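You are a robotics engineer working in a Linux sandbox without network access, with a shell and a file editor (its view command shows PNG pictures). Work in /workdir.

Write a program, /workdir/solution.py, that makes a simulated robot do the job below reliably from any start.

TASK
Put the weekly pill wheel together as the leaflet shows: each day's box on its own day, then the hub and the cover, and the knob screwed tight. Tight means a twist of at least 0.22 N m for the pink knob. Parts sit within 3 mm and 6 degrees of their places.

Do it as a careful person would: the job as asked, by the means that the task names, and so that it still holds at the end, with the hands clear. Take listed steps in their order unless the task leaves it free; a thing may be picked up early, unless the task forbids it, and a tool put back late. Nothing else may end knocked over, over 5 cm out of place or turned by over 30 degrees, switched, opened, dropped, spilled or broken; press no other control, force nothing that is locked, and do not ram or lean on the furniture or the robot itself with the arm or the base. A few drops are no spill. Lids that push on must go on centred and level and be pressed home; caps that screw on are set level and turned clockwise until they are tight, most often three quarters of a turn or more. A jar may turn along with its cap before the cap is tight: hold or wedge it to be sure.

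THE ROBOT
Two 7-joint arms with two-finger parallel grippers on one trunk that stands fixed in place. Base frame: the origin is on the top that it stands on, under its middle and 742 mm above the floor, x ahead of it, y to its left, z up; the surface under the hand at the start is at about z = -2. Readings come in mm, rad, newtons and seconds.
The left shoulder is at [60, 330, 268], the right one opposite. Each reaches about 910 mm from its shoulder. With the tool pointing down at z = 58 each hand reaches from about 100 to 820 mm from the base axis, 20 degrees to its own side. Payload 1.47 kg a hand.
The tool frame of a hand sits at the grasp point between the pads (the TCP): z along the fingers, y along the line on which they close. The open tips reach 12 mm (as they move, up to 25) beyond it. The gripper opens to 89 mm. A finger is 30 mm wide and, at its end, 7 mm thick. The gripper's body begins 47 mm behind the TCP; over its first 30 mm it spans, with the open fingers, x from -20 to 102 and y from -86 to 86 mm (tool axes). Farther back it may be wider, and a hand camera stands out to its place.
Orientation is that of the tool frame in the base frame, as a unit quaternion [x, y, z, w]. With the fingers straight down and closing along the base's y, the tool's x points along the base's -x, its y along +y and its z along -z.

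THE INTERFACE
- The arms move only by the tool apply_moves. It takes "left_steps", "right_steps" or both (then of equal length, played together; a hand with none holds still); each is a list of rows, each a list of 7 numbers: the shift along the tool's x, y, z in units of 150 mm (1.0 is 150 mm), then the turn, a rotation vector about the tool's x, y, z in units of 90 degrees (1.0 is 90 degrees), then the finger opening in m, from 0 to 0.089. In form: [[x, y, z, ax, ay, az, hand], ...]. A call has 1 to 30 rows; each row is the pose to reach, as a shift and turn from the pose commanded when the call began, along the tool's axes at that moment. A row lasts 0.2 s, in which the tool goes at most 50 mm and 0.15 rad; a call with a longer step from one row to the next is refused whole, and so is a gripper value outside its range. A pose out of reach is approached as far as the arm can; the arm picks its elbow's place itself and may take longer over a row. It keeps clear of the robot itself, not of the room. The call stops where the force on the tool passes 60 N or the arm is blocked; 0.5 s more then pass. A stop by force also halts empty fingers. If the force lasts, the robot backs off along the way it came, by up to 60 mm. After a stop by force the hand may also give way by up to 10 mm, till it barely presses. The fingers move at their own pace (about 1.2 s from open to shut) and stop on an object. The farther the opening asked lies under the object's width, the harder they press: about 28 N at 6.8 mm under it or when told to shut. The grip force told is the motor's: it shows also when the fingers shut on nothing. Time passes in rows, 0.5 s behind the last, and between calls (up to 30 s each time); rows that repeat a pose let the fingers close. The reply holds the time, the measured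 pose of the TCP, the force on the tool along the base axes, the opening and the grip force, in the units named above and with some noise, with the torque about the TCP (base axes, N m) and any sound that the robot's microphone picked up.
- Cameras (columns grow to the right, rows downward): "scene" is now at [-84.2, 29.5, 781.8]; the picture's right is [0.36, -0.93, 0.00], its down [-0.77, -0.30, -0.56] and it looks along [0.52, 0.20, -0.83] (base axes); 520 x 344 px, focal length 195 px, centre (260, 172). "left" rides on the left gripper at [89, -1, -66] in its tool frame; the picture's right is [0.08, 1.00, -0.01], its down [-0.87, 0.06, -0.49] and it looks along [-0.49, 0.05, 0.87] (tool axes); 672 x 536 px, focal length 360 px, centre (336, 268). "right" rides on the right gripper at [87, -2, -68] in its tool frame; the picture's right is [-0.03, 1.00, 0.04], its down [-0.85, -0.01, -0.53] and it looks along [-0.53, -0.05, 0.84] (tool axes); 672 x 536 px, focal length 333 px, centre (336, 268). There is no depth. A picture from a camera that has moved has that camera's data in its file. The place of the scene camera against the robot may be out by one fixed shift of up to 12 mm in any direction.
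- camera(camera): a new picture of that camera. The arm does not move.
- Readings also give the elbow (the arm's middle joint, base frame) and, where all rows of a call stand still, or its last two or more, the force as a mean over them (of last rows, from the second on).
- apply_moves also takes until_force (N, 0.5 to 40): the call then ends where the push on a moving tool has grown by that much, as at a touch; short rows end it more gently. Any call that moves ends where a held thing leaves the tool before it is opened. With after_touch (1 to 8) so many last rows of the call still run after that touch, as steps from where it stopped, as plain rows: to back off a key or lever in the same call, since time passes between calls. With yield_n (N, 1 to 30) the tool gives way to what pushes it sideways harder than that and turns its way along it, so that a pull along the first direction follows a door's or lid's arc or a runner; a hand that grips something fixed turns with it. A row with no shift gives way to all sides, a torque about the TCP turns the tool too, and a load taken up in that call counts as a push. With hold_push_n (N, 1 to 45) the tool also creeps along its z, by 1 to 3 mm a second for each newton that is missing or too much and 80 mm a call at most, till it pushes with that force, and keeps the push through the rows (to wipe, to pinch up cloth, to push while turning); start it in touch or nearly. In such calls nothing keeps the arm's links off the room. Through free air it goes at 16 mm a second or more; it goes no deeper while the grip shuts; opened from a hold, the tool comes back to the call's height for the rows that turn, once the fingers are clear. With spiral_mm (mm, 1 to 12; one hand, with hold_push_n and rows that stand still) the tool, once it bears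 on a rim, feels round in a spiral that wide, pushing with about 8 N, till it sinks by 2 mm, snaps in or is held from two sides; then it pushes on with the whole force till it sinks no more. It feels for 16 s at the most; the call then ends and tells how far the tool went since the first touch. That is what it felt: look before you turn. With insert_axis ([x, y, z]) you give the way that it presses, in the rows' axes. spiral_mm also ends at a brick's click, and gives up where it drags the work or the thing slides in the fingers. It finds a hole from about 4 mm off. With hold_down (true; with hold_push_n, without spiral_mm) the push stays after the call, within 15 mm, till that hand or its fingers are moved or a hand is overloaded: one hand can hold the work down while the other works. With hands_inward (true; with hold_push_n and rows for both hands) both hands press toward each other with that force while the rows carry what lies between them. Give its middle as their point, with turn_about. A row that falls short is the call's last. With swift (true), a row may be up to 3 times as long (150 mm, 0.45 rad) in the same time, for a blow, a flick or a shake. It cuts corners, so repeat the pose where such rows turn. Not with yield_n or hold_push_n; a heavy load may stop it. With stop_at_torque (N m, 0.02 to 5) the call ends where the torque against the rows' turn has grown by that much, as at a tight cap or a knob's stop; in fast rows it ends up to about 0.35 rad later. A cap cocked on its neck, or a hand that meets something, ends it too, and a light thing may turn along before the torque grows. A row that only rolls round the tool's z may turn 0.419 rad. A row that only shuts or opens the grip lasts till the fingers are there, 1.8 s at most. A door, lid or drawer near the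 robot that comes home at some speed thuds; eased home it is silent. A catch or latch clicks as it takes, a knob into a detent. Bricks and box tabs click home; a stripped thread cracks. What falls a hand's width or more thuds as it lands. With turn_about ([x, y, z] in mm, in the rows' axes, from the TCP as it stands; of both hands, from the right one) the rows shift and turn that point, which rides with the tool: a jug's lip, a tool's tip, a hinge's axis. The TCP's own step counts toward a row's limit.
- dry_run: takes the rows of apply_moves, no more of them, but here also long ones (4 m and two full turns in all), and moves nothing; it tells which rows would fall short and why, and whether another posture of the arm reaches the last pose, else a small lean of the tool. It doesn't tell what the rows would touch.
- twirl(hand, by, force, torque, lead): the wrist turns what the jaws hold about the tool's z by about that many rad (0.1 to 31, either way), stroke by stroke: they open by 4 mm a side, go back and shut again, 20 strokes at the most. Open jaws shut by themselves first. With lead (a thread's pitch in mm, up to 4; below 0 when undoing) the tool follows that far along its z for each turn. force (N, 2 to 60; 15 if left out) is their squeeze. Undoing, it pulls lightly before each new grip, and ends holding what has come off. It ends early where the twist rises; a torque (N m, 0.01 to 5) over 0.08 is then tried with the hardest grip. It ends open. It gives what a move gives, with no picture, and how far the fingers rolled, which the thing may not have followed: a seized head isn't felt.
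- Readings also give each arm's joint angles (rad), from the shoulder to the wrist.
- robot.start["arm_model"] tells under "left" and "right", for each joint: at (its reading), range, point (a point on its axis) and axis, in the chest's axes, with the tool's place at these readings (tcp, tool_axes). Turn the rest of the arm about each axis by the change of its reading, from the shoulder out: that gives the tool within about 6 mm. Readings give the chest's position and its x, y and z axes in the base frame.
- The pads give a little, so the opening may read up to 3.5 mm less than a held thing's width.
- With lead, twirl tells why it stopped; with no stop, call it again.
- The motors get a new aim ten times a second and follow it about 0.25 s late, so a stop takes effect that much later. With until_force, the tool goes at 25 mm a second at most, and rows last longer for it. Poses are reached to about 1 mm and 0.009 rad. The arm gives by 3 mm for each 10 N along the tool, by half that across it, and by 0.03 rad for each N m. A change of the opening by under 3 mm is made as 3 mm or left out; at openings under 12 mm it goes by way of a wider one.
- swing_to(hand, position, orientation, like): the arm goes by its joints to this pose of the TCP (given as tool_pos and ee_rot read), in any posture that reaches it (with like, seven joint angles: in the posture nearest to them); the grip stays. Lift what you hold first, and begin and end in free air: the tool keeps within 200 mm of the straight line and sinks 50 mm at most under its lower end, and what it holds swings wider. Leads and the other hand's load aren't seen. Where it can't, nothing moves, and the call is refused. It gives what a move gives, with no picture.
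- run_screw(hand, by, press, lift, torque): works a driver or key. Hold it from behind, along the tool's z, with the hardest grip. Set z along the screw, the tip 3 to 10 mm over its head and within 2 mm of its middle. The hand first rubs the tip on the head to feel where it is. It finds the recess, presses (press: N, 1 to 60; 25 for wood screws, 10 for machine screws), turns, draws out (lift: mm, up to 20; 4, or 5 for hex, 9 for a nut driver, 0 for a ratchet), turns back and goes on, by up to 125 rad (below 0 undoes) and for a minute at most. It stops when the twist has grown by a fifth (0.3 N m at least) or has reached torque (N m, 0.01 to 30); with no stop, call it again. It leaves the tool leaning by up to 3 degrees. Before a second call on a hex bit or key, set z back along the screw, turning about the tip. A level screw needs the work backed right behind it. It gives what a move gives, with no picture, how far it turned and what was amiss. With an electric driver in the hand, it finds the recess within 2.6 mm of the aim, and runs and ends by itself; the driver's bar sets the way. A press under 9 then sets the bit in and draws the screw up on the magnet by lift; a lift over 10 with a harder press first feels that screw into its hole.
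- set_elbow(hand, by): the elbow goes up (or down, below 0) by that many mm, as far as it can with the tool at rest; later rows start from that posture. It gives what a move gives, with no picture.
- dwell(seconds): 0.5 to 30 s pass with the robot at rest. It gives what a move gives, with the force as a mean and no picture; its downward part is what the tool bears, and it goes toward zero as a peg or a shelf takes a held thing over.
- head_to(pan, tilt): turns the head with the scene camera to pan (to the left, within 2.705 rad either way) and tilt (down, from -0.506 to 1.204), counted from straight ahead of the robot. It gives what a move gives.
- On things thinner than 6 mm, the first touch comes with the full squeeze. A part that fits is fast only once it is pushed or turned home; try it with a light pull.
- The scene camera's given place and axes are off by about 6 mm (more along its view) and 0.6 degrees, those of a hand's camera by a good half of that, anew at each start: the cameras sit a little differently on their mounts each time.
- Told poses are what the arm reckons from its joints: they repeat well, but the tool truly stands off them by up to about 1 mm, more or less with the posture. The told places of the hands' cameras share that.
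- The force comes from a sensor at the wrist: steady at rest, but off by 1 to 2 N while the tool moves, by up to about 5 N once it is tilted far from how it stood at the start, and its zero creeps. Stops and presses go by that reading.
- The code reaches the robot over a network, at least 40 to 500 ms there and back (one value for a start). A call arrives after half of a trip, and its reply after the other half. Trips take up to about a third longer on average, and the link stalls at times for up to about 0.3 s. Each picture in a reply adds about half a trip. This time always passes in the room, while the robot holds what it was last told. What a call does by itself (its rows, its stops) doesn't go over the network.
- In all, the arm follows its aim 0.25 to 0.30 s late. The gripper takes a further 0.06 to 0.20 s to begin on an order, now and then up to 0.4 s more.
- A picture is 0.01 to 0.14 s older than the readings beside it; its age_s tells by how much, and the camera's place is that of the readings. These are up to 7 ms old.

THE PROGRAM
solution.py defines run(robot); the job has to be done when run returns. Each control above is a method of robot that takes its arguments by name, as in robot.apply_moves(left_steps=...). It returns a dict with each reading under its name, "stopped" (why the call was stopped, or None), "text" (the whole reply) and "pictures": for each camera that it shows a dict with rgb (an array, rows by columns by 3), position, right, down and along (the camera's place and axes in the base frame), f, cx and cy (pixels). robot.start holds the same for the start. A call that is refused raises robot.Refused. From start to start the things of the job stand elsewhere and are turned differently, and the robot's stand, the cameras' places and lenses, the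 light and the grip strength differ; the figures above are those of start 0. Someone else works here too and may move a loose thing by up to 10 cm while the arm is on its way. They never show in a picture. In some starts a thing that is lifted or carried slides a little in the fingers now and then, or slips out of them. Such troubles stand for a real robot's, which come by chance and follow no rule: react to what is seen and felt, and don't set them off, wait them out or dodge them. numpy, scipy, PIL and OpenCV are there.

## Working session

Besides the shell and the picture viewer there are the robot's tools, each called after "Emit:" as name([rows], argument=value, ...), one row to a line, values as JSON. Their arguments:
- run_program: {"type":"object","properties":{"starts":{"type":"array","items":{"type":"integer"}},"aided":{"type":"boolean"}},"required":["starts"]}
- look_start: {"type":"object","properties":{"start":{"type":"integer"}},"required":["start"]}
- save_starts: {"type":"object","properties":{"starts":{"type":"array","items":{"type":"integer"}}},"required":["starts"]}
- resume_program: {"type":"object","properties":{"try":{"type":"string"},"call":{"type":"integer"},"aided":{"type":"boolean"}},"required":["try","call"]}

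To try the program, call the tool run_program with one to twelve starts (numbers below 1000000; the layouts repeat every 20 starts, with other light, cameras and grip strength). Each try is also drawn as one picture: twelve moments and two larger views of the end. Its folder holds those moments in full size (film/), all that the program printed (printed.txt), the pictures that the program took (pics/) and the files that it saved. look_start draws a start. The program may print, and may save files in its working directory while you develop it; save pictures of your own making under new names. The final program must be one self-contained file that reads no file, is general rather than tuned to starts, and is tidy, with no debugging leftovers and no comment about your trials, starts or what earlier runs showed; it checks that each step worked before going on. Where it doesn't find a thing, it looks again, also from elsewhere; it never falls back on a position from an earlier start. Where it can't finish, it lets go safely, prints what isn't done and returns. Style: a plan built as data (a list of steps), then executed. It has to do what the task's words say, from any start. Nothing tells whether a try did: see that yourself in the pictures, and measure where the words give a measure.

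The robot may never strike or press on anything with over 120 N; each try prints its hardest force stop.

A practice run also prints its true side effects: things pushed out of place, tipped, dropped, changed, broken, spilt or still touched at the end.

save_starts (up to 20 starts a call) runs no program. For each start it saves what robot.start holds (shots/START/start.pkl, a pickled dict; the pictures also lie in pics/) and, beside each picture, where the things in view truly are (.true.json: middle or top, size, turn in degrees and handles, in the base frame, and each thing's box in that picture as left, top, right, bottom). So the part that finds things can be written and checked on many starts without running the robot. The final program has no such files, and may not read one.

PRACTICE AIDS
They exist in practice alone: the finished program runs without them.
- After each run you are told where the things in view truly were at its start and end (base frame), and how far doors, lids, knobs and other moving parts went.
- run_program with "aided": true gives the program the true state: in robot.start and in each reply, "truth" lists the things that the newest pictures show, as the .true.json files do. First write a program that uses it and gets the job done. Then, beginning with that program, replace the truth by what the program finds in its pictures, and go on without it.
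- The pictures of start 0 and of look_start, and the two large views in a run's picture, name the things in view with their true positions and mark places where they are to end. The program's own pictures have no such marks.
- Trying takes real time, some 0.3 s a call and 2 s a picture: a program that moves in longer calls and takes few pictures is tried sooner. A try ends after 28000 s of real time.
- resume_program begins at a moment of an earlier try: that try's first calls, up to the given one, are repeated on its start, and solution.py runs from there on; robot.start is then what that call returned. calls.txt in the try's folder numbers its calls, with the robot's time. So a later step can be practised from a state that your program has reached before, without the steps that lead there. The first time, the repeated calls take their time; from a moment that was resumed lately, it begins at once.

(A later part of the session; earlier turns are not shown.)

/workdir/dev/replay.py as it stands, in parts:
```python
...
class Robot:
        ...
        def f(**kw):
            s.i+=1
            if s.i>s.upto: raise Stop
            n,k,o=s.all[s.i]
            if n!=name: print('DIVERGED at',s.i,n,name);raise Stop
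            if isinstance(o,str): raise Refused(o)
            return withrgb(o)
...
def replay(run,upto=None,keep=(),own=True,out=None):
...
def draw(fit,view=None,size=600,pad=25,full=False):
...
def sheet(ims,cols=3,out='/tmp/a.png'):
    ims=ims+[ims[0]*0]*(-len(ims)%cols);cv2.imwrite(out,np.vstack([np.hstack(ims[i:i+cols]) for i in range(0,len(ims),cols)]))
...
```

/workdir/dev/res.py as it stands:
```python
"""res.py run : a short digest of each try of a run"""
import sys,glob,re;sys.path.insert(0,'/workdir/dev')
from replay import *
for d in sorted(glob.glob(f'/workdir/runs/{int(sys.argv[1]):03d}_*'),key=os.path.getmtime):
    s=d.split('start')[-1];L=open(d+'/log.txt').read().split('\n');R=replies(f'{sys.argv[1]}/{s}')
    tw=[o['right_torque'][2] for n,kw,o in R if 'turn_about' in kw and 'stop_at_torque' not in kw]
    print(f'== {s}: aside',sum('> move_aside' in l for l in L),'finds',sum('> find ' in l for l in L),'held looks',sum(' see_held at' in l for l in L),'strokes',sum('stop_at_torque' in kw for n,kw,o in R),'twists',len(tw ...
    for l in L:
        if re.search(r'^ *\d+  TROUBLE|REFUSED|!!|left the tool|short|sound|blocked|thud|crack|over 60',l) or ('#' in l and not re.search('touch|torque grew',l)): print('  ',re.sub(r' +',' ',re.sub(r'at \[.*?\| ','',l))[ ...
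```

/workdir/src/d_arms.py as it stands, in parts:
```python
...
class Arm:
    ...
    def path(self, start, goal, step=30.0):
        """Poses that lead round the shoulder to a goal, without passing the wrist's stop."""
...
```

Emit:
run_program(starts=[401,402,403,404,408,411], aided=true)

```text
start 401: the program ran to its end; ended at 865 s after 446 calls; force stops 0; side effects: none; picture: runs/061_start401/film.png
truly, at the start (base frame, mm): pill wheel dish middle [348.0, 60.0, 24.0], turned -76.0 degrees; red day box middle [303.0, 244.0, 11.0], turned -158.0 degrees; orange day box middle [311.0, 317.0, 11.0], turned -141.0 degrees; yellow day box middle [239.0, 323.0, 11.0], turned 78.0 degrees; green day box middle [295.0, 408.0, 11.0], turned 176.0 degrees; teal day box middle [368.0, 345.0, 11.0], turned -63.0 degrees; blue day box middle [369.0, 223.0, 11.0], turned -172.0 degrees; purple day box middle [238.0, 231.0, 11.0], turned -113.0 degrees; gray hub middle [262.0, -314.0, 12.0], turned 157.0 degrees; clear cover middle [297.0, -165.0, 8.0], turned 154.0 degrees; pink knob middle [338.0, -306.0, 8.0], turned 102.0 degrees; pill wheel leaflet middle [585.0, -8.0, 126.0], turned -84.0 degrees; day box tray middle [300.0, 317.0, -1.0], turned -91.0 degrees; cover tray middle [302.0, -196.0, -1.0], turned -83.0 degrees
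truly, at the end (base frame, mm): pill wheel dish middle [348.0, 63.0, 24.0], turned -99.0 degrees; red day box middle [298.0, 71.0, 12.0], turned -99.0 degrees; orange day box middle [323.0, 107.0, 12.0], turned -150.0 degrees; yellow day box middle [366.0, 111.0, 12.0], turned 158.0 degrees; green day box middle [398.0, 78.0, 12.0], turned 108.0 degrees; teal day box middle [392.0, 34.0, 12.0], turned 56.0 degrees; blue day box middle [352.0, 11.0, 12.0], turned 4.0 degrees; purple day box middle [310.0, 27.0, 12.0], turned -47.0 degrees; clear cover middle [348.0, 62.0, 32.0], turned 156.0 degrees; pink knob middle [348.0, 63.0, 54.0], turned 34.0 degrees; day box tray middle [300.0, 317.0, -1.0], turned -91.0 degrees; cover tray middle [302.0, -196.0, -1.0], turned -83.0 degrees; blue pajama top middle [255.0, 591.0, 23.0], its own corners (two of the hem, then the upper outer ends) [[279.0, 603.0, 5.0], [256.0, 610.0, -6.0], [186.0, 672.0, -6.0], [293.0, 495.0, 9.0]], the middle of its top edge [206.0, 567.0, -5.0], 22% lying open
screw_on: the fingers missed the knob
knob tightened with 0.50 N m
the pill wheel is put together

start 402: the program ran to its end; ended at 750 s after 404 calls; force stops 0; side effects: none; picture: runs/061_start402/film.png
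truly, at the start (base frame, mm): pill wheel dish middle [384.0, 11.0, 26.0], turned -85.0 degrees; red day box middle [259.0, 174.0, 12.0], turned 139.0 degrees; orange day box middle [322.0, 362.0, 12.0], turned -56.0 degrees; yellow day box middle [412.0, 213.0, 12.0], turned 153.0 degrees; green day box middle [340.0, 283.0, 12.0], turned 167.0 degrees; teal day box middle [255.0, 270.0, 12.0], turned 112.0 degrees; blue day box middle [401.0, 334.0, 12.0], turned -24.0 degrees; purple day box middle [341.0, 200.0, 12.0], turned -88.0 degrees; gray hub middle [258.0, -317.0, 13.0], turned -44.0 degrees; clear cover middle [360.0, -199.0, 10.0], turned 40.0 degrees; pink knob middle [387.0, -317.0, 10.0], turned -57.0 degrees; pill wheel leaflet middle [599.0, 53.0, 127.0], turned -91.0 degrees; cover tray middle [343.0, -240.0, 0.0], turned -98.0 degrees; day box tray middle [337.0, 277.0, 0.0], turned -86.0 degrees; blue pajama top middle [326.0, 550.0, 24.0], its own corners (two of the hem, then the upper outer ends) [[350.0, 560.0, 6.0], [327.0, 568.0, -4.0], [261.0, 635.0, -5.0], [358.0, 451.0, 10.0]], the middle of its top edge [275.0, 529.0, -4.0], 22% lying open
truly, at the end (base frame, mm): pill wheel dish middle [384.0, 14.0, 26.0], turned 155.0 degrees; red day box middle [406.0, 62.0, 14.0], turned 155.0 degrees; orange day box middle [436.0, 27.0, 14.0], turned 104.0 degrees; yellow day box middle [426.0, -18.0, 14.0], turned 53.0 degrees; green day box middle [384.0, -39.0, 14.0], turned 1.0 degrees; teal day box middle [342.0, -20.0, 14.0], turned -51.0 degrees; blue day box middle [333.0, 25.0, 14.0], turned -102.0 degrees; purple day box middle [361.0, 62.0, 14.0], turned -153.0 degrees; gray hub middle [384.0, 14.0, 14.0], turned -119.0 degrees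; clear cover middle [384.0, 14.0, 34.0], turned -65.0 degrees; pink knob middle [384.0, 14.0, 56.0], turned -84.0 degrees; day box tray middle [336.0, 277.0, 0.0], turned -86.0 degrees; cover tray middle [343.0, -240.0, 0.0], turned -98.0 degrees; blue pajama top middle [326.0, 550.0, 24.0], its own corners (two of the hem, then the upper outer ends) [[350.0, 560.0, 6.0], [327.0, 568.0, -4.0], [261.0, 635.0, -5.0], [358.0, 451.0, 10.0]], the middle of its top edge [275.0, 529.0, -4.0], 22% lying open; pill wheel leaflet middle [599.0, 53.0, 127.0], turned -91.0 degrees
install yellow box: the fingers missed the yellow box
knob tightened with 0.33 N m
the pill wheel is put together

start 403: the program ran to its end; ended at 232 s after 75 calls; force stops 0; side effects: none; picture: runs/061_start403/film.png
truly, at the start (base frame, mm): pill wheel dish middle [266.0, 89.0, 19.0], turned -103.0 degrees; red day box middle [324.0, 251.0, 7.0], turned 94.0 degrees; orange day box middle [420.0, 356.0, 7.0], turned 101.0 degrees; yellow day box middle [346.0, 439.0, 7.0], turned 81.0 degrees; green day box middle [258.0, 277.0, 7.0], turned -30.0 degrees; teal day box middle [423.0, 271.0, 7.0], turned 88.0 degrees; blue day box middle [344.0, 353.0, 7.0], turned -85.0 degrees; gray hub middle [246.0, -317.0, 8.0], turned 62.0 degrees; clear cover middle [274.0, -174.0, 5.0], turned -31.0 degrees; pink knob middle [314.0, -300.0, 5.0], turned -167.0 degrees; day box tray middle [342.0, 341.0, -4.0], turned -94.0 degrees; pill wheel leaflet middle [570.0, 79.0, 124.0], turned -95.0 degrees; cover tray middle [282.0, -209.0, -3.0], turned -85.0 degrees; blue pajama top middle [332.0, 632.0, 21.0], its own corners (two of the hem, then the upper outer ends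) [[357.0, 640.0, 3.0], [335.0, 650.0, -8.0], [276.0, 723.0, -8.0], [354.0, 531.0, 7.0]], the middle of its top edge [280.0, 616.0, -8.0], 22% lying open
truly, at the end (base frame, mm): pill wheel dish middle [266.0, 89.0, 19.0], turned -103.0 degrees; red day box middle [324.0, 251.0, 7.0], turned 94.0 degrees; orange day box middle [420.0, 356.0, 7.0], turned 101.0 degrees; yellow day box middle [346.0, 439.0, 7.0], turned 81.0 degrees; green day box middle [258.0, 277.0, 7.0], turned -30.0 degrees; teal day box middle [423.0, 271.0, 7.0], turned 88.0 degrees; blue day box middle [344.0, 353.0, 7.0], turned -85.0 degrees; purple day box middle [254.0, 362.0, 7.0], turned -41.0 degrees; gray hub middle [246.0, -317.0, 8.0], turned 62.0 degrees; clear cover middle [274.0, -174.0, 5.0], turned -31.0 degrees; pink knob middle [314.0, -300.0, 5.0], turned -167.0 degrees; pill wheel leaflet middle [570.0, 79.0, 124.0], turned -95.0 degrees; day box tray middle [342.0, 341.0, -4.0], turned -94.0 degrees; cover tray middle [282.0, -209.0, -3.0], turned -85.0 degrees; blue pajama top middle [332.0, 632.0, 21.0], its own corners (two of the hem, then the upper outer ends) [[357.0, 640.0, 3.0], [335.0, 650.0, -8.0], [276.0, 723.0, -8.0], [354.0, 531.0, 7.0]], the middle of its top edge [280.0, 616.0, -8.0], 22% lying open
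calibrate right: the views of the dish do not agree
calibrate right: the views of the dish do not agree
calibrate right: the views of the dish do not agree
calibrate right: the views of the dish do not agree
calibrate right: the dish is not where it was
calibrate right: the views of the dish do not agree
not done: calibrate right, calibrate left, install green box, install yellow box, install orange box, install red box, install purple box, install blue box, install teal box, install hub, install cover, screw_on, tighten, inspect

start 404: the program ran to its end; ended at 1223 s after 636 calls; force stops 0; side effects: none; picture: runs/061_start404/film.png
truly, at the start (base frame, mm): pill wheel dish middle [265.0, 75.0, 28.0], turned -122.0 degrees; red day box middle [301.0, 415.0, 14.0], turned 101.0 degrees; orange day box middle [305.0, 349.0, 14.0], turned -10.0 degrees; yellow day box middle [296.0, 252.0, 14.0], turned -112.0 degrees; green day box middle [235.0, 356.0, 14.0], turned 173.0 degrees; teal day box middle [218.0, 277.0, 14.0], turned 173.0 degrees; blue day box middle [361.0, 263.0, 14.0], turned 45.0 degrees; purple day box middle [393.0, 331.0, 14.0], turned -173.0 degrees; gray hub middle [192.0, -358.0, 15.0], turned 177.0 degrees; clear cover middle [253.0, -219.0, 12.0], turned -34.0 degrees; pink knob middle [306.0, -352.0, 11.0], turned 74.0 degrees; pill wheel leaflet middle [547.0, 18.0, 128.0], turned -96.0 degrees; day box tray middle [297.0, 342.0, 1.0], turned -100.0 degrees; cover tray middle [251.0, -261.0, 1.0], turned -93.0 degrees; blue pajama top middle [320.0, 586.0, 25.0], its own corners (two of the hem, then the upper outer ends) [[345.0, 593.0, 7.0], [323.0, 604.0, -3.0], [266.0, 677.0, -4.0], [340.0,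 484.0, 11.0]], the middle of its top edge [267.0, 571.0, -3.0], 22% lying open
truly, at the end (base frame, mm): pill wheel dish middle [260.0, 82.0, 28.0], turned 102.0 degrees; red day box middle [314.0, 94.0, 15.0], turned 102.0 degrees; orange day box middle [303.0, 48.0, 15.0], turned 50.0 degrees; yellow day box middle [260.0, 27.0, 15.0], turned -1.0 degrees; green day box middle [216.0, 48.0, 15.0], turned -52.0 degrees; teal day box middle [206.0, 94.0, 15.0], turned -104.0 degrees; blue day box middle [236.0, 132.0, 15.0], turned -156.0 degrees; purple day box middle [284.0, 132.0, 15.0], turned 153.0 degrees; gray hub middle [260.0, 82.0, 16.0], turned 103.0 degrees; clear cover middle [260.0, 82.0, 36.0], turned 105.0 degrees; pink knob middle [260.0, 82.0, 59.0], turned 10.0 degrees; day box tray middle [297.0, 342.0, 1.0], turned -100.0 degrees; cover tray middle [251.0, -261.0, 1.0], turned -93.0 degrees; blue pajama top middle [320.0, 586.0, 25.0], its own corners (two of the hem, then the upper outer ends) [[345.0, 593.0, 7.0], [323.0, 604.0, -3.0], [266.0, 677.0, -4.0], [340.0, 484.0, 11.0]], the middle of its top edge [267.0, 571.0, -3.0], 22% lying open; pill wheel leaflet middle [547.0, 18.0, 128.0], turned -96.0 degrees
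install cover: cover not seated
install cover: the cover is not where it was seen
install cover: the cover is not where it was seen
knob tightened with 0.52 N m
the pill wheel is put together

start 408: the program ran to its end; ended at 1002 s after 447 calls; force stops 0; side effects: none; picture: runs/061_start408/film.png
truly, at the start (base frame, mm): pill wheel dish middle [307.0, 131.0, 19.0], turned 82.0 degrees; red day box middle [440.0, 312.0, 7.0], turned 101.0 degrees; orange day box middle [271.0, 385.0, 7.0], turned 79.0 degrees; yellow day box middle [349.0, 299.0, 7.0], turned 94.0 degrees; green day box middle [443.0, 387.0, 7.0], turned -104.0 degrees; teal day box middle [360.0, 447.0, 7.0], turned 121.0 degrees; blue day box middle [351.0, 391.0, 7.0], turned -40.0 degrees; purple day box middle [285.0, 270.0, 7.0], turned -105.0 degrees; gray hub middle [330.0, -240.0, 8.0], turned 69.0 degrees; clear cover middle [396.0, -97.0, 5.0], turned 89.0 degrees; pink knob middle [436.0, -246.0, 5.0], turned 143.0 degrees; cover tray middle [384.0, -145.0, -4.0], turned -91.0 degrees; pill wheel leaflet middle [616.0, 120.0, 123.0], turned -84.0 degrees; day box tray middle [352.0, 379.0, -4.0], turned -84.0 degrees; blue pajama top middle [291.0, 659.0, 20.0], its own corners (two of the hem, then the upper outer ends) [[315.0, 671.0, 2.0], [292.0, 678.0, -8.0], [223.0, 741.0, -9.0], [328.0, 563.0, 6.0]], the middle of its top edge [242.0, 636.0, -8.0], 22% lying open
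truly, at the end (base frame, mm): pill wheel dish middle [303.0, 135.0, 19.0], turned 43.0 degrees; red day box middle [336.0, 99.0, 8.0], turned 43.0 degrees; orange day box middle [296.0, 86.0, 8.0], turned -8.0 degrees; yellow day box middle [261.0, 109.0, 8.0], turned -60.0 degrees; green day box middle [258.0, 152.0, 8.0], turned -111.0 degrees; teal day box middle [289.0, 181.0, 8.0], turned -163.0 degrees; blue day box middle [330.0, 175.0, 8.0], turned 146.0 degrees; purple day box middle [352.0, 138.0, 8.0], turned 95.0 degrees; clear cover middle [303.0, 135.0, 27.0], turned 81.0 degrees; pink knob middle [303.0, 135.0, 48.0], turned 174.0 degrees; day box tray middle [352.0, 379.0, -4.0], turned -84.0 degrees; cover tray middle [384.0, -145.0, -4.0], turned -91.0 degrees; blue pajama top middle [291.0, 659.0, 20.0], its own corners (two of the hem, then the upper outer ends) [[315.0, 671.0, 2.0], [292.0, 678.0, -8.0], [223.0, 741.0, -9.0], [328.0, 563.0, 6.0]], the middle of its top edge [242.0, 636.0, -8.0], 22% lying open; pill wheel leaflet middle [616.0, 120.0, 123.0], turned -84.0 degrees
knob tightened with 0.36 N m
the pill wheel is put together

start 411: the program ran to its end; ended at 1112 s after 582 calls; force stops 0; side effects: none; picture: runs/061_start411/film.png
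truly, at the start (base frame, mm): pill wheel dish middle [283.0, 105.0, 22.0], turned 16.0 degrees; red day box middle [370.0, 299.0, 8.0], turned 99.0 degrees; yellow day box middle [302.0, 267.0, 8.0], turned 57.0 degrees; teal day box middle [221.0, 285.0, 8.0], turned -86.0 degrees; blue day box middle [369.0, 383.0, 8.0], turned 25.0 degrees; purple day box middle [292.0, 345.0, 8.0], turned 93.0 degrees; gray hub middle [248.0, -249.0, 9.0], turned 58.0 degrees; clear cover middle [292.0, -149.0, 6.0], turned 130.0 degrees; pink knob middle [353.0, -253.0, 6.0], turned -118.0 degrees; pill wheel leaflet middle [541.0, 89.0, 123.0], turned -95.0 degrees; day box tray middle [302.0, 366.0, -4.0], turned -90.0 degrees; blue pajama top middle [278.0, 633.0, 20.0], its own corners (two of the hem, then the upper outer ends) [[303.0, 642.0, 3.0], [280.0, 651.0, -8.0], [218.0, 721.0, -8.0], [305.0, 533.0, 6.0]], the middle of its top edge [227.0, 615.0, -8.0], 22% lying open; cover tray middle [290.0, -161.0, -4.0], turned -91.0 degrees
truly, at the end (base frame, mm): pill wheel dish middle [286.0, 106.0, 22.0], turned 14.0 degrees; red day box middle [298.0, 54.0, 10.0], turned 14.0 degrees; orange day box middle [254.0, 64.0, 10.0], turned -37.0 degrees; yellow day box middle [233.0, 104.0, 10.0], turned -89.0 degrees; green day box middle [253.0, 146.0, 10.0], turned -140.0 degrees; teal day box middle [297.0, 158.0, 10.0], turned 168.0 degrees; blue day box middle [333.0, 130.0, 10.0], turned 117.0 degrees; purple day box middle [335.0, 84.0, 10.0], turned 65.0 degrees; gray hub middle [286.0, 106.0, 10.0], turned 76.0 degrees; clear cover middle [286.0, 106.0, 30.0], turned 160.0 degrees; pink knob middle [286.0, 106.0, 52.0], turned 91.0 degrees; day box tray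 middle [302.0, 366.0, -4.0], turned -90.0 degrees; cover tray middle [290.0, -161.0, -4.0], turned -91.0 degrees; blue pajama top middle [278.0, 633.0, 20.0], its own corners (two of the hem, then the upper outer ends) [[303.0, 642.0, 3.0], [280.0, 651.0, -8.0], [218.0, 721.0, -8.0], [305.0, 533.0, 6.0]], the middle of its top edge [227.0, 615.0, -8.0], 22% lying open; pill wheel leaflet middle [541.0, 89.0, 123.0], turned -95.0 degrees
install green box: the green box slipped out of the fingers
install hub: the hub slipped out of the fingers
knob tightened with 0.31 N m
the pill wheel is put together
```

```bash
cd /workdir && cat dev/lg.sh; sed -E 's/ +/ /g' runs/061_start403/log.txt | cut -c1-190 | head -50; ls runs/061_start403/pics | head -20
```

```text
#!/bin/bash
# lg.sh run from to [grep -v pattern]
r=${1%%/*}; s=${1#*/}; [ "$s" = "$1" ] && s="*"; f=$(ls -d /workdir/runs/$(printf %03d $r)_start$s)/log.txt
awk -v a=$2 -v b=$3 '$1>=a && $1<=b' $f | grep -Ev "${4:-^$}" | sed -E 's/  +/ /g; s/\[ /[/g; s/ \]/]/g; s/apply_moves stopped in //; s/ hand\)/)/' | cut -c1-190
 0 > survey t=0
 1 spot_dish 0.93 at [274.3 92.6 -0.1] tilt 0.0/0 err [8.3 3.6 8.9] 0.0 yaw -103.0 scores 74/85
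 1 spot_leaflet True [583.14 83.71 4.51] -95.83 [[570.0, 79.0, 124.0], -95.0] scores 71/81 78/62 56/62
 5 > calibrate right t=13.7
 7 spot_dish 0.93 at [269.1 88.6 0. ] tilt 0.0/0 err [ 3.1 -0.4 9. ] -0.3 yaw -103.0 scores 63/84
 9 spot_dish 0.93 at [263.6 86.6 -0. ] tilt 0.0/0 err [-2.4 -2.4 9. ] -0.4 yaw -103.0 scores 63/89 47/87 47/82
 12 spot_dish 0.92 at [264.5 92.4 0. ] tilt 0.0/0 err [-1.5 3.4 9. ] -0.2 yaw -103.0 scores 67/83 53/83 53/80
 12 TROUBLE calibrate the views of the dish do not agree
 12 > recover t=34.3
 13 > find_dish right t=39.9
 15 spot_dish 0.93 at [267.2 85.4 -0. ] tilt 0.0/0 err [ 1.2 -3.6 9. ] -0.2 yaw -103.0 scores 50/77
 15 > calibrate right t=44.1
 17 spot_dish 0.93 at [269.1 88.5 -0. ] tilt 0.0/0 err [ 3.1 -0.5 9. ] -0.3 yaw -103.0 scores 53/79
 19 spot_dish 0.93 at [263.8 86.5 -0. ] tilt 0.0/0 err [-2.2 -2.5 9. ] -0.4 yaw -103.0 scores 61/88 46/86 46/81
 22 spot_dish 0.92 at [264.4 92.4 -0. ] tilt 0.0/0 err [-1.6 3.4 9. ] -0.2 yaw -103.0 scores 59/80 45/79
 22 TROUBLE calibrate the views of the dish do not agree
 22 > recover t=67.5
 23 > find_dish right t=72.8
 25 spot_dish None at [264.4 92.4 -0. ] tilt 0.0/0 err [-1.6 3.4 9. ] -0.2 yaw -103.0 scores 48/76 49/74
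 27 spot_dish None at [264.4 92.4 -0. ] tilt 0.0/0 err [-1.6 3.4 9. ] -0.2 yaw -103.0 scores 14/9 15/8 13/9
 29 spot_dish None at [264.4 92.4 -0. ] tilt 0.0/0 err [-1.6 3.4 9. ] -0.2 yaw -103.0 scores 46/65
 29 TROUBLE find_dish the dish is not to be seen
 29 > calibrate right t=87.7
 31 spot_dish 0.93 at [269.2 88.6 0. ] tilt 0.0/0 err [ 3.2 -0.4 9. ] -0.5 yaw -103.0 scores 53/80
 33 spot_dish 0.93 at [263.7 86. 0. ] tilt 0.0/0 err [-2.3 -3. 9. ] -0.4 yaw -103.0 scores 58/86 44/82 44/80
 36 spot_dish 0.92 at [264.3 92.4 0. ] tilt 0.0/0 err [-1.7 3.4 9. ] -0.2 yaw -103.0 scores 62/80
 36 TROUBLE calibrate the views of the dish do not agree
 36 > recover t=110.9
 37 > find_dish right t=116.3
 39 spot_dish None at [264.3 92.4 0. ] tilt 0.0/0 err [-1.7 3.4 9. ] -0.2 yaw -103.0 scores 43/74 44/72 43/73
 41 spot_dish None at [264.3 92.4 0. ] tilt 0.0/0 err [-1.7 3.4 9. ] -0.2 yaw -103.0 scores 15/11 14/11 13/11
 43 spot_dish 0.94 at [266.5 85.6 -0.1] tilt 0.0/0 err [ 0.5 -3.4 8.9] -0.4 yaw -103.0 scores 55/82 55/81
 43 > calibrate right t=131.7
 45 spot_dish 0.93 at [269.1 88.2 -0. ] tilt 0.0/0 err [ 3.1 -0.8 9. ] -0.3 yaw -103.0 scores 53/79
 47 spot_dish 0.93 at [263.7 86.5 0. ] tilt 0.0/0 err [-2.3 -2.5 9. ] -0.4 yaw -103.0 scores 60/87 45/87 46/82
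 50 spot_dish 0.92 at [264.4 92.3 0. ] tilt 0.0/0 err [-1.6 3.3 9. ] -0.2 yaw -103.0 scores 65/81 51/82
 50 TROUBLE calibrate the views of the dish do not agree
 50 > recover t=155.4
 51 > find_dish right t=160.6
 53 spot_dish None at [264.4 92.3 0. ] tilt 0.0/0 err [-1.6 3.3 9. ] -0.2 yaw -103.0 scores 45/75 46/75 46/73
 55 spot_dish None at [264.4 92.3 0. ] tilt 0.0/0 err [-1.6 3.3 9. ] -0.2 yaw -103.0 scores 14/9 13/9 14/8
 57 spot_dish 0.94 at [266.4 85.2 -0.1] tilt 0.0/0 err [ 0.4 -3.8 8.9] -0.3 yaw -103.0 scores 52/77 41/73 43/68
 57 > calibrate right t=175.4
 59 spot_dish None at [266.4 85.2 -0.1] tilt 0.0/0 err [ 0.4 -3.8 8.9] -0.3 yaw -103.0 scores 45/77
 59 TROUBLE calibrate the dish is not where it was
 59 > recover t=181.6
 59 > find_dish right t=181.6
 61 spot_dish None at [266.4 85.2 -0.1] tilt 0.0/0 err [ 0.4 -3.8 8.9] -0.3 yaw -103.0 scores 47/74
 63 spot_dish None at [266.4 85.2 -0.1] tilt 0.0/0 err [ 0.4 -3.8 8.9] -0.3 yaw -103.0 scores 15/10 14/9 14/10
 65 spot_dish 0.94 at [266.8 85.2 -0.1] tilt 0.0/0 err [ 0.8 -3.8 8.9] -0.4 yaw -103.0 scores 53/80
000_left.json
000_left.png
000_right.json
000_right.png
000_scene.json
000_scene.png
001_scene.json
001_scene.png
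009_right.json
009_right.png
012_right.json
012_right.png
016_right.json
016_right.png
020_right.json
020_right.png
023_right.json
023_right.png
026_right.json
026_right.png
```

```bash
cd /workdir && cat dev/replay.py dev/pic.py dev/crop.py
```

```text
"""usage (import): R=replay(run, upto=None, keep=(calls...), own=True) -> namespace; own=True uses the run's own solution.py"""
import sys,glob,pickle,json,os,io,numpy as np,cv2
class Stop(BaseException): pass
class Refused(Exception): pass
def rundir(run): r,_,s=str(run).partition('/');return glob.glob(f'/workdir/runs/{int(r):03d}_start{s or "*"}')[0]
def replies(run):
    d=rundir(run);f=open(d+'/replies.pkl','rb');out=[]
    while True:
        try: out.append(pickle.load(f))
        except EOFError: break
    pics=[p for p in sorted(glob.glob(d+'/pics/*.png'),key=lambda p:int(os.path.basename(p).split('_')[0])) if not os.path.basename(p).startswith('000')]
    k=0
    for i,(n,kw,o) in enumerate(out):
        if isinstance(o,dict):
            for c,p in o['pictures'].items():
                if i==0: p['file']=f'{d}/pics/000_{c}.png'
                elif k<len(pics): p['file']=pics[k];k+=1
    return out
def withrgb(o):
    if not isinstance(o,dict): return o
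    return {**o,'pictures':{c:{**p,'rgb':cv2.imread(p['file'])[...,::-1].copy()} for c,p in o['pictures'].items()}}
class Robot:
    replay=True;Refused=Refused
    def __init__(s,run,upto):
        s.all=replies(run);s.i=0;s.upto=upto or len(s.all)-1;s.start=withrgb(s.all[0][2])
    def __getattr__(s,name):
        def f(**kw):
            s.i+=1
            if s.i>s.upto: raise Stop
            n,k,o=s.all[s.i]
            if n!=name: print('DIVERGED at',s.i,n,name);raise Stop
            if isinstance(o,str): raise Refused(o)
            return withrgb(o)
        return f
def source(run=None):
    if run is not None: return open(rundir(run)+'/solution.py').read()
    return ''.join(open(f).read() for f in sorted(glob.glob('/workdir/src/?_*.py'))+['/workdir/dev/wrap.py'])
def replay(run,upto=None,keep=(),own=True,out=None):
    ns={};exec(compile(source(run if own else None),'solution.py','exec'),ns)
    G=ns['_G'];G.out=out or io.StringIO();G.views=set(keep)
    init=ns['Job'].__init__
    def i2(s,r): init(s,r);ns['job']=s
    ns['Job'].__init__=i2
    try: ns['run'](Robot(run,upto))
    except Stop: pass
    return ns
def draw(fit,view=None,size=600,pad=25,full=False):
    v=view or fit.views[0];h=fit.shape.at(fit.placed(v,fit.change));c=v.unhidden(h.edges,h.solids+fit.hiders.solids)
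    if c.sum()<2: return cv2.resize(np.uint8(v.image[...,::-1]),(size,size))
    px,n=v.trace(h.edges[c,0],h.edges[c,1]);m,cl=v.nearest_edges(px,n,1.5)
    lo,hi=(np.zeros(2),v.size*1.) if full else (px.min(0)-pad,px.max(0)+pad);w=(hi-lo).max();lo=(lo+hi-w)/2;k=size/w
    im=cv2.warpAffine(np.ascontiguousarray(v.image[...,::-1]).astype(np.uint8),np.array([[k,0,-lo[0]*k],[0,k,-lo[1]*k]]),(size,size),flags=cv2.INTER_CUBIC)
    for p,a,b in zip((px-lo)*k,m,cl): cv2.circle(im,tuple(int(round(x*8)) for x in p),12,(0,0,255) if b<.3 or abs(a)>1 else (255,255,0) if abs(a)<.5 else (255,0,0),-1,cv2.LINE_AA,3)
    cv2.putText(im,f'{getattr(fit,"n","")} {fit.score:.2f}',(5,18),0,.6,(255,0,255),2)
    return im
def sheet(ims,cols=3,out='/tmp/a.png'):
    ims=ims+[ims[0]*0]*(-len(ims)%cols);cv2.imwrite(out,np.vstack([np.hstack(ims[i:i+cols]) for i in range(0,len(ims),cols)]))
if __name__=='__main__':
    # replay.py run call[:i,j] ... : draws the best fit of each shape at these calls
    run=sys.argv[1];calls=[int(a) for a in sys.argv[2:]]
    ns=replay(run,max(calls),calls);ims=[]
    for c in calls:
        groups={}
        for f in ns['_G'].fits:
            if f.n==c: groups.setdefault((len(f.shape.samples),tuple(f.shape.spots)),[]).append(f)
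        ims+=[draw(max(g,key=lambda f:f.score),size=480) for g in groups.values()]
    sheet(ims,min(len(ims),4 if len(ims)>6 else 3))
"""pic.py run call... : the pictures of these calls side by side"""
import sys;sys.path.insert(0,'/workdir/dev')
from replay import *
R=replies(sys.argv[1]);ims=[]
for c in sys.argv[2:]:
    for p in R[int(c)][2]['pictures'].values():
        im=cv2.resize(cv2.imread(p['file']),(672,536) if len(sys.argv)<7 else (448,357),interpolation=cv2.INTER_AREA);cv2.putText(im,c,(5,18),0,.6,(255,0,255),2);ims.append(im)
sheet(ims,min(len(ims),2 if len(ims)<5 else 3))
"""crop.py run/start:call:name ... : crops round a thing in the next pictures from that call on"""
import sys;sys.path.insert(0,'/workdir/dev')
from replay import *
ims=[];N=4
for a in sys.argv[1:]:
    run,c,name=a.split(':');R=replies(run);k=0
    for i in range(int(c),len(R)):
        o=R[i][2]
        if not isinstance(o,dict) or not o['pictures']: continue
        x=[x for x in o['truth'] if name in x['name']];p=list(o['pictures'].values())[0]
        if not x: continue
        d=np.subtract(x[0]['centre'],p['position']);z=d@p['along'];u,v=d@p['right']/z*p['f']+p['cx'],d@p['down']/z*p['f']+p['cy'];s=220/(110*p['f']/z)
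        im=cv2.warpAffine(cv2.imread(p['file']),np.array([[s,0,110-u*s],[0,s,110-v*s]]),(220,220),flags=cv2.INTER_CUBIC);cv2.putText(im,f'{i} {z:.0f}',(3,14),0,.45,(255,0,255),1);ims.append(im);k+=1
        if k==N: break
    ims+=[ims[0]*0]*(N-k)
sheet(ims,N)
```

```bash
cd /workdir && cat > /tmp/c.py <<'E'
import sys;sys.path.insert(0,'/workdir/dev')
from replay import *
ns=replay('61/403',13,[12]);f=[f for f in ns['_G'].fits if f.n==12][-1]
print(f.support,f.colour,f.change)
sheet([draw(f,v,size=520) for v in f.views],3)
E
python /tmp/c.py; grep -h " calibrate 1" runs/0[3-6]*/log.txt | sed -E 's/ +/ /g' | awk '{print $(NF-5),$(NF-4),$(NF-3),$(NF-2),$(NF-1),$NF}' | sed -E 's/.*\] //' | awk '{print $1}' | sort | tr '\n' ' '
```

```text
calibrate right: the views of the dish do not agree
0.6161078589324338 0.8376485049157328 [-0.07  0.04 -1.47  0.   -0.   -0.    0.02 -3.52 -0.76 -0.89 -0.    0.    0.  ]
0.77 0.79 0.80 0.81 0.82 0.83 0.84 0.85 0.85 0.85 0.85 0.85 0.85 0.86 0.86 0.86 0.86 0.87 0.87 0.87 0.87 0.87 0.87 0.88 0.88 0.88 0.88 0.88 0.89 0.89 0.89 0.89 0.89 0.89 0.89 0.89 0.89 0.89 0.89 0.89 0.90 0.90 0.90 0.90 0.90 0.90 0.90 0.90 0.90 0.90 0.91 0.91 0.91 0.91 0.91 0.91 0.91 0.91 0.91 0.91 0.91 0.91 0.91 0.92 0.92 0.92 0.92 0.92 0.92 0.92 0.92 0.92 0.92 0.92 0.92 0.92 0.92 0.92 0.92 0.93 0.93 0.93 0.93 0.93 0.93 0.93 0.93 0.93 0.93 0.93 0.93 0.93 0.93 0.93 0.93 0.93 0.93 0.94 0.94 0.94 0.94 0.95 0.95 0.95 
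```

View /tmp/a.png

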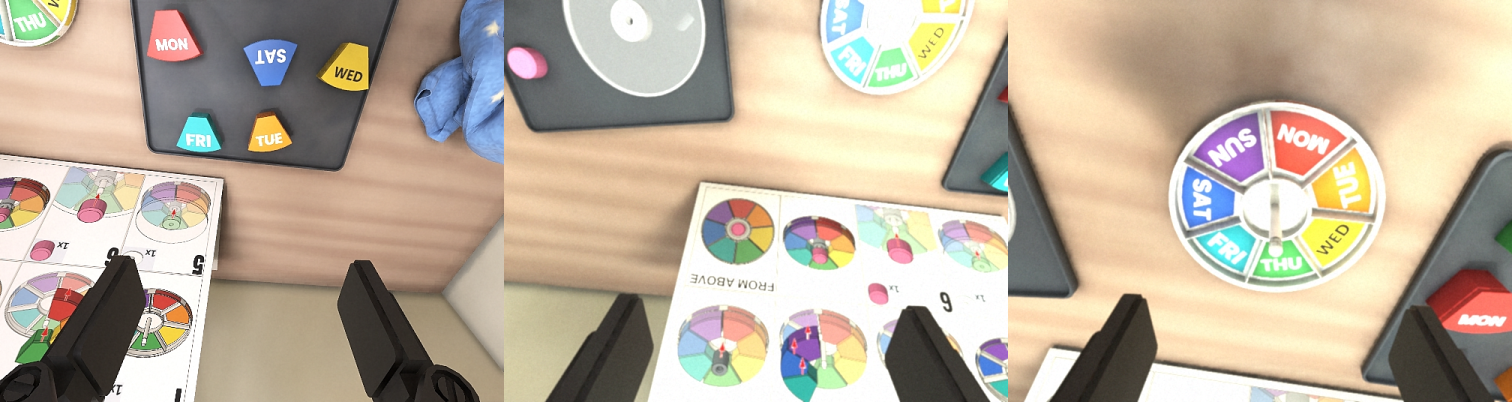

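```bash
cd /workdir && python - <<'E'
import cv2,numpy as np
d='runs/061_start403/pics/'
a=[cv2.imread(d+n) for n in ('000_left.png','000_right.png','016_right.png')]
cv2.imwrite('/tmp/a.png',cv2.resize(np.hstack(a),None,fx=.75,fy=.75,interpolation=cv2.INTER_AREA))
E
ls shots | tr '\n' ' '; du -sh shots runs; df -h /workdir | tail -1
```

```text
0 1 10 1003 11 12 13 14 15 16 17 18 19 2 20 21 22 23 3 36 4 40 41 5 55512 6 7 8 9 113M	shots
2.9G	runs
/dev/vda        252G  4.4G   77G   6% /
```

View /tmp/a.png

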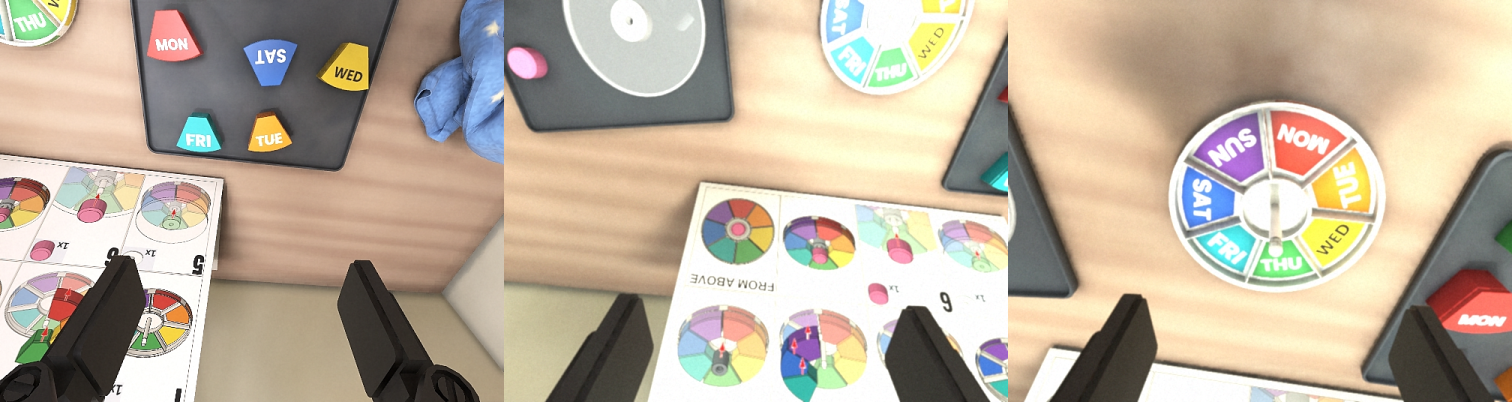

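Emit:
save_starts(starts=[2000,2001,2002,2003,2004,2005,2006,2007,2008,2009,2010,2011,2012,2013,2014,2015,2016,2017,2018,2019])

```text
shots/2000: start.pkl, pics/000_scene.true.json, pics/000_right.true.json, pics/000_left.true.json
shots/2001: start.pkl, pics/000_scene.true.json, pics/000_right.true.json, pics/000_left.true.json
shots/2002: start.pkl, pics/000_scene.true.json, pics/000_right.true.json, pics/000_left.true.json
shots/2003: start.pkl, pics/000_scene.true.json, pics/000_right.true.json, pics/000_left.true.json
shots/2004: start.pkl, pics/000_scene.true.json, pics/000_right.true.json, pics/000_left.true.json
shots/2005: start.pkl, pics/000_scene.true.json, pics/000_right.true.json, pics/000_left.true.json
shots/2006: start.pkl, pics/000_scene.true.json, pics/000_right.true.json, pics/000_left.true.json
shots/2007: start.pkl, pics/000_scene.true.json, pics/000_right.true.json, pics/000_left.true.json
shots/2008: start.pkl, pics/000_scene.true.json, pics/000_right.true.json, pics/000_left.true.json
shots/2009: start.pkl, pics/000_scene.true.json, pics/000_right.true.json, pics/000_left.true.json
shots/2010: start.pkl, pics/000_scene.true.json, pics/000_right.true.json, pics/000_left.true.json
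shots/2011: start.pkl, pics/000_scene.true.json, pics/000_right.true.json, pics/000_left.true.json
shots/2012: start.pkl, pics/000_scene.true.json, pics/000_right.true.json, pics/000_left.true.json
shots/2013: start.pkl, pics/000_scene.true.json, pics/000_right.true.json, pics/000_left.true.json
shots/2014: start.pkl, pics/000_scene.true.json, pics/000_right.true.json, pics/000_left.true.json
shots/2015: start.pkl, pics/000_scene.true.json, pics/000_right.true.json, pics/000_left.true.json
shots/2016: start.pkl, pics/000_scene.true.json, pics/000_right.true.json, pics/000_left.true.json
shots/2017: start.pkl, pics/000_scene.true.json, pics/000_right.true.json, pics/000_left.true.json
shots/2018: start.pkl, pics/000_scene.true.json, pics/000_right.true.json, pics/000_left.true.json
shots/2019: start.pkl, pics/000_scene.true.json, pics/000_right.true.json, pics/000_left.true.json
```

```bash
cd /workdir && python dev/res.py 61 2>&1 | grep -v calibrate | head -40; ls shots/0 shots/0/pics
```

```text
== 403: aside 0 finds 0 held looks 0 strokes 0 twists 0 []
== 402: aside 0 finds 5 held looks 27 strokes 14 twists 12 [0.09, 0.15, 0.04, -0.04, 0.13, 0.31, 0.29, -0.02]
    65 TROUBLE install the fingers missed the yellow box
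== 401: aside 1 finds 4 held looks 27 strokes 16 twists 24 [0.2, 0.31, 0.32, -0.04, 0.29, 0.46, 0.47, 0.0]
    276 TROUBLE screw_on the fingers missed the knob
== 408: aside 0 finds 4 held looks 27 strokes 18 twists 24 [0.12, 0.16, 0.22, -0.08, 0.2, 0.28, 0.4, -0.07]
== 404: aside 4 finds 17 held looks 29 strokes 14 twists 16 [0.26, 0.17, 0.09, -0.01, 0.49, 0.51, 0.58, -0.01]
    322 check_seats cov!!None none (true ([266.0, 76.0, 36.0], 0)) scores 57/100 51/100
    324 check_seats cov!!None none (true ([266.0, 76.0, 36.0], 0)) scores 57/100 55/100 54/100
    324 TROUBLE install cover not seated
    391 TROUBLE install the cover is not where it was seen
    461 TROUBLE install the cover is not where it was seen
== 411: aside 4 finds 7 held looks 29 strokes 15 twists 34 [0.23, 0.01, 0.27, 0.02, 0.09, 0.33, 0.2, 0.01]
    43 # apply_moves stopped in row 11 (left hand): the held thing left the tool 
    43 TROUBLE install the green box slipped out of the fingers
    330 # apply_moves stopped in row 9 (right hand): the held thing left the tool 
    330 TROUBLE install the hub slipped out of the fingers
    573 # apply_moves stopped in row 3 (left hand): the held thing left the tool 
shots/0:
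pics
start.pkl

shots/0/pics:
000_left.json
000_left.png
000_left.true.json
000_right.json
000_right.png
000_right.true.json
000_scene.json
000_scene.png
000_scene.true.json
```

```bash
cd /workdir && dev/lg.sh 61/402 58 66; echo; dev/lg.sh 61/401 268 277; echo; dev/lg.sh 61/404 312 345 | head -40; echo; dev/lg.sh 61/411 569 576
```

```text
 58 track_dish True at [385.5 11.8 -5.6] tilt 0.0/0 err [1.5 0.8 0.4] 0.2 yaw -85.0 scores 88/93
 58 spot yellow box False none (true ([412.0, 213.0, 12.0], 0)) scores 97/78 65/77 50/73 43/75
 58 spot yellow box False none (true ([412.0, 213.0, 12.0], 0)) scores 97/78 68/65 47/68 44/64
 58 spot yellow box True at [420. 214.5 16.4] tilt 7.3/0 err [6.4 0.9 18.4] -0.1 scores 97/78 58/66 76/49 53/54
 61 spot yellow box True at [424.2 205.8 17.] tilt 7.8/0 err [10.5 -8.1 19.] -1.7 scores 56/96 47/88 41/89 30/88
 65 TROUBLE pick the fingers missed the yellow box
 65 TROUBLE install the fingers missed the yellow box
 65 > recover t=132.7
 66 > find_dish left t=134.4

 269 track_dish True at [353.8 53.8 -7.1] tilt 0.0/0 err [3.8 -7.2 -0.1] 0.4 yaw -76.0 scores 43/100 42/100
 269 spot_any_way_up knob True at [337.6 -304.7 1.9] tilt 2.7/0 err [-0. 1.6 4.9] yaw 102.0 scores 81/100 79/100 77/100
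 272 spot knob True at [338.1 -306.4 -2.5] tilt 0.0/0 err [0.1 -0.4 0.5] yaw 102.0 scores 88/100 27/100
 276 TROUBLE pick the fingers missed the knob
 276 TROUBLE screw_on the fingers missed the knob
 276 > recover t=494.6
 277 > find_dish right t=496.7

 312 track_dish True at [265.4 74.7 -4.8] tilt 0.0/0 err [0.4 0.7 0.2] 0.4 yaw -121.0 scores 65/100
 312 see_held at [266.4 75.2 68.4] tilt 0.1/0 err [0.4 0.2 0.4] in tool [-0.5 0.3 37.2] misfit [1.17 44.01 0.] sc 0.56 scores 65/100 56/100
 316 track_dish True at [265.6 75.3 -4.8] tilt 0.0/0 err [0.6 0.3 0.2] 0.5 yaw -121.0 scores 66/100
 316 see_held at [266.1 75.7 24.6] tilt 0.5/0 err [0. -0.3 0.6] in tool [-0.1 0.4 37.] misfit [0.54 0.25 0.01] sc 0.72 scores 72/100 66/100
 322 track_dish True at [265.6 75.4 -4.7] tilt 0.0/0 err [0.6 0.4 0.3] 0.5 yaw -121.0 scores 65/100
 322 check_seats at [265.6 75.4 -4.7] tilt 0.0/0 err [0.6 0.4 0.3] 0.5 yaw -121.0 | cov!!None none (true ([266.0, 76.0, 36.0], 0)) scores 57/100 51/100
 324 track_dish True at [265.3 75.4 -4.6] tilt 0.0/0 err [0.3 0.4 0.4] 0.4 yaw -121.0 scores 52/100
 324 check_seats at [265.3 75.4 -4.6] tilt 0.0/0 err [0.3 0.4 0.4] 0.4 yaw -121.0 | cov!!None none (true ([266.0, 76.0, 36.0], 0)) scores 57/100 55/100 54/100
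 324 TROUBLE install cover not seated
 324 > recover t=603.6
 324 > find_dish right t=603.6
 326 track_dish True at [264.8 74.1 -4.4] tilt 0.0/0 err [-0.2 -0.9 0.6] 0.5 yaw -121.0 scores 62/100
 326 > install cover t=608.2
 326 > find cover t=608.2
 328 track_dish True at [262.6 73.7 -4.4] tilt 0.0/0 err [-2.4 -1.3 0.6] 0.4 yaw -121.0 scores 57/100
 328 spot cover False none (true ([266.0, 76.0, 36.0], 0)) scores 44/100 35/100 22/100 13/100
 328 spot cover False none (true ([266.0, 76.0, 36.0], 0)) scores 36/100 30/100 26/100 16/100
 328 spot cover False none (true ([266.0, 76.0, 36.0], 0)) scores 34/100 33/100 24/100 15/100
 330 track_dish False at [262.6 73.7 -4.4] tilt 0.0/0 err [-2.4 -1.3 0.6] 0.4 yaw -121.0 scores 0/0
 330 spot_dish None at [262.6 73.7 -4.4] tilt 0.0/0 err [-2.4 -1.3 0.6] 0.4 yaw -121.0 scores 11/100 10/100 9/100 8/100
 330 spot cover False none (true ([266.0, 76.0, 36.0], 0)) scores 16/100 12/100 10/100
 330 spot cover False none (true ([266.0, 76.0, 36.0], 0)) scores 28/100 17/100 14/100
 330 spot cover False none (true ([266.0, 76.0, 36.0], 0)) scores 21/100 15/100 14/100 12/100
 332 track_dish True at [264.8 73.9 -4.5] tilt 0.0/0 err [-0.2 -1.1 0.5] 0.5 yaw -121.0 scores 62/100
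 332 spot cover False none (true ([266.0, 76.0, 36.0], 0)) scores 42/100 23/100 20/100 11/100
 332 spot cover False none (true ([266.0, 76.0, 36.0], 0)) scores 54/100 53/100 26/100 25/100
 332 spot cover True at [270.2 71.4 32.3] tilt 0.0/0 err [4.2 -4.6 8.3] scores 61/100 58/100 35/100 25/100
 335 spot cover False none (true ([266.0, 76.0, 36.0], 0)) scores 52/100 34/100 20/100 19/100
 335 > find cover t=624.0
 338 track_dish True at [262.7 73.1 -4.4] tilt 0.0/0 err [-2.3 -1.9 0.6] 0.4 yaw -121.0 scores 62/100
 338 spot cover False none (true ([266.0, 76.0, 36.0], 0)) scores 47/100 25/100 13/100 5/100
 338 spot cover False none (true ([266.0, 76.0, 36.0], 0)) scores 39/100 31/100 30/100 11/100
 338 spot cover False none (true ([266.0, 76.0, 36.0], 0)) scores 35/100 33/100 24/100 15/100
 340 track_dish False at [262.7 73.1 -4.4] tilt 0.0/0 err [-2.3 -1.9 0.6] 0.4 yaw -121.0 scores 0/0
 340 spot_dish None at [262.7 73.1 -4.4] tilt 0.0/0 err [-2.3 -1.9 0.6] 0.4 yaw -121.0 scores 12/100 11/100 8/100
 340 spot cover False none (true ([266.0, 76.0, 36.0], 0)) scores 16/100 13/100 10/100
 340 spot cover False none (true ([266.0, 76.0, 36.0], 0)) scores 17/100 16/100 15/100 11/100
 340 spot cover False none (true ([266.0, 76.0, 36.0], 0)) scores 23/100 16/100 15/100 12/100
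 342 track_dish True at [264.9 74. -4.5] tilt 0.0/0 err [-0.1 -1. 0.5] 0.4 yaw -121.0 scores 55/100
 342 spot cover False none (true ([266.0, 76.0, 36.0], 0)) scores 38/100 19/100 18/100 12/100

 569 twist True F [0.5 -0.4 0.6] T [-0.06 0.09 0.2] [91.0, 14.0]
 571 twist True F [0.3 -0.1 0.4] T [-0.02 0.07 0.01] [91.0, 14.0]
 573 # row 3 (left): the held thing left the tool 
 575 > inspect t=1100.9
```

```bash
cd /workdir && cat > dev/quality.py <<'E'
import glob,cv2,numpy as np,re,sys
from multiprocessing import Pool
def q(f):
    im=cv2.imread(f).astype(np.float32);g=im.mean(2)
    def gr(s):
        b=cv2.GaussianBlur(g,(0,0),s);return np.hypot(cv2.Sobel(b,-1,1,0),cv2.Sobel(b,-1,0,1))/8
    a,b=gr(.7),gr(2.5)
    dark=cv2.erode(g,np.ones((9,9)))<90
    m=(b>np.percentile(b,97))&(a>=cv2.dilate(a,np.ones((3,3)))*.93)&dark;m[:330]=False
    r=np.median(a[m]/b[m]);s=np.sqrt(max((2.5**2-r*r*.49)/(r*r-1)-.4,0))
    hp=g-cv2.GaussianBlur(g,(0,0),2);fl=(b<1)&(g>100)&(g<220)
    return s,g.mean(),(im.min(2)>248).mean(),1.48*np.median(abs(hp[fl])),np.log(im[...,2].mean()/im[...,0].mean())
fs={}
for f in sorted(glob.glob('runs/*/pics/000_[lr]*.png')+glob.glob('shots/*/pics/000_[lr]*.png'),reverse=True):
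    fs[(int(re.search(r'(?:start|shots/)(\d+)',f)[1]),f.split('_')[-1][0])]=f
ks=sorted(fs);Q=np.array(Pool(2).map(q,[fs[k] for k in ks]))
np.set_printoptions(precision=2,suppress=True);print(len(ks))
for i,n in enumerate('blur mean clipped noise cast'.split()):
    o=np.argsort(Q[:,i]);print(n,np.percentile(Q[:,i],[0,5,25,50,75,95,100]),'low',' '.join(f'{ks[j][0]}{ks[j][1]}' for j in o[:4]),'| high',' '.join(f'{ks[j][0]}{ks[j][1]}' for j in o[::-1][:6]))
Z=(Q-Q.mean(0))/Q.std(0)
for n,z in (('blur+bright',Z[:,0]+Z[:,1]),('blur+dark',Z[:,0]-Z[:,1]),('noise+dark',Z[:,3]-Z[:,1]),('noise+blur',Z[:,3]+Z[:,0])): print(n,' '.join(f'{ks[j][0]}{ks[j][1]}:{z[j]:.1f}' for j in np.argsort(-z)[:7]))
for a in sys.argv[1:]:
    for c in 'lr': print(a,c,Q[ks.index((int(a),c))])
E
python dev/quality.py 402 403 404
```

```text
156
blur [0.   0.   0.   0.27 0.55 0.81 0.95] low 1r 1l 5l 4l | high 2001l 5r 19r 112r 17r 2009r
mean [100.05 118.84 129.51 137.24 145.13 156.08 189.39] low 306r 111l 22l 118l | high 403r 404r 2015r 7r 110r 2000r
clipped [0.   0.   0.   0.   0.   0.02 0.18] low 0l 0r 5r 4r | high 403r 404r 403l 210r 2017l 112l
noise [0.66 0.74 0.98 1.27 1.7  2.17 2.35] low 2003r 2012r 203l 23l | high 14r 12l 2011l 105l 10l 404l
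cast [0.09 0.15 0.23 0.29 0.34 0.45 0.55] low 210r 3l 402l 403r | high 2007l 21l 118l 2013r 4l 5r
blur+bright 403r:5.7 7r:3.2 2012r:3.1 112r:3.0 19r:2.9 15l:2.7 2009r:2.6
blur+dark 306r:3.2 118l:3.2 5r:2.9 2005l:2.8 22l:2.7 20l:2.6 208l:2.3
noise+dark 111l:4.2 10l:4.1 105l:3.4 118l:3.1 12l:3.0 306r:3.0 307l:2.9
noise+blur 2011l:3.8 117l:3.3 2009r:3.2 403r:2.9 8l:2.9 3l:2.9 5r:2.9
402 l [  0.   135.95   0.     1.13   0.14]
402 r [  0.   143.47   0.     1.53   0.25]
403 l [  0.   151.01   0.05   1.33   0.17]
403 r [  0.73 189.39   0.18   2.03   0.14]
404 l [  0.   128.69   0.     2.27   0.38]
404 r [  0.09 168.57   0.09   0.98   0.3 ]
```

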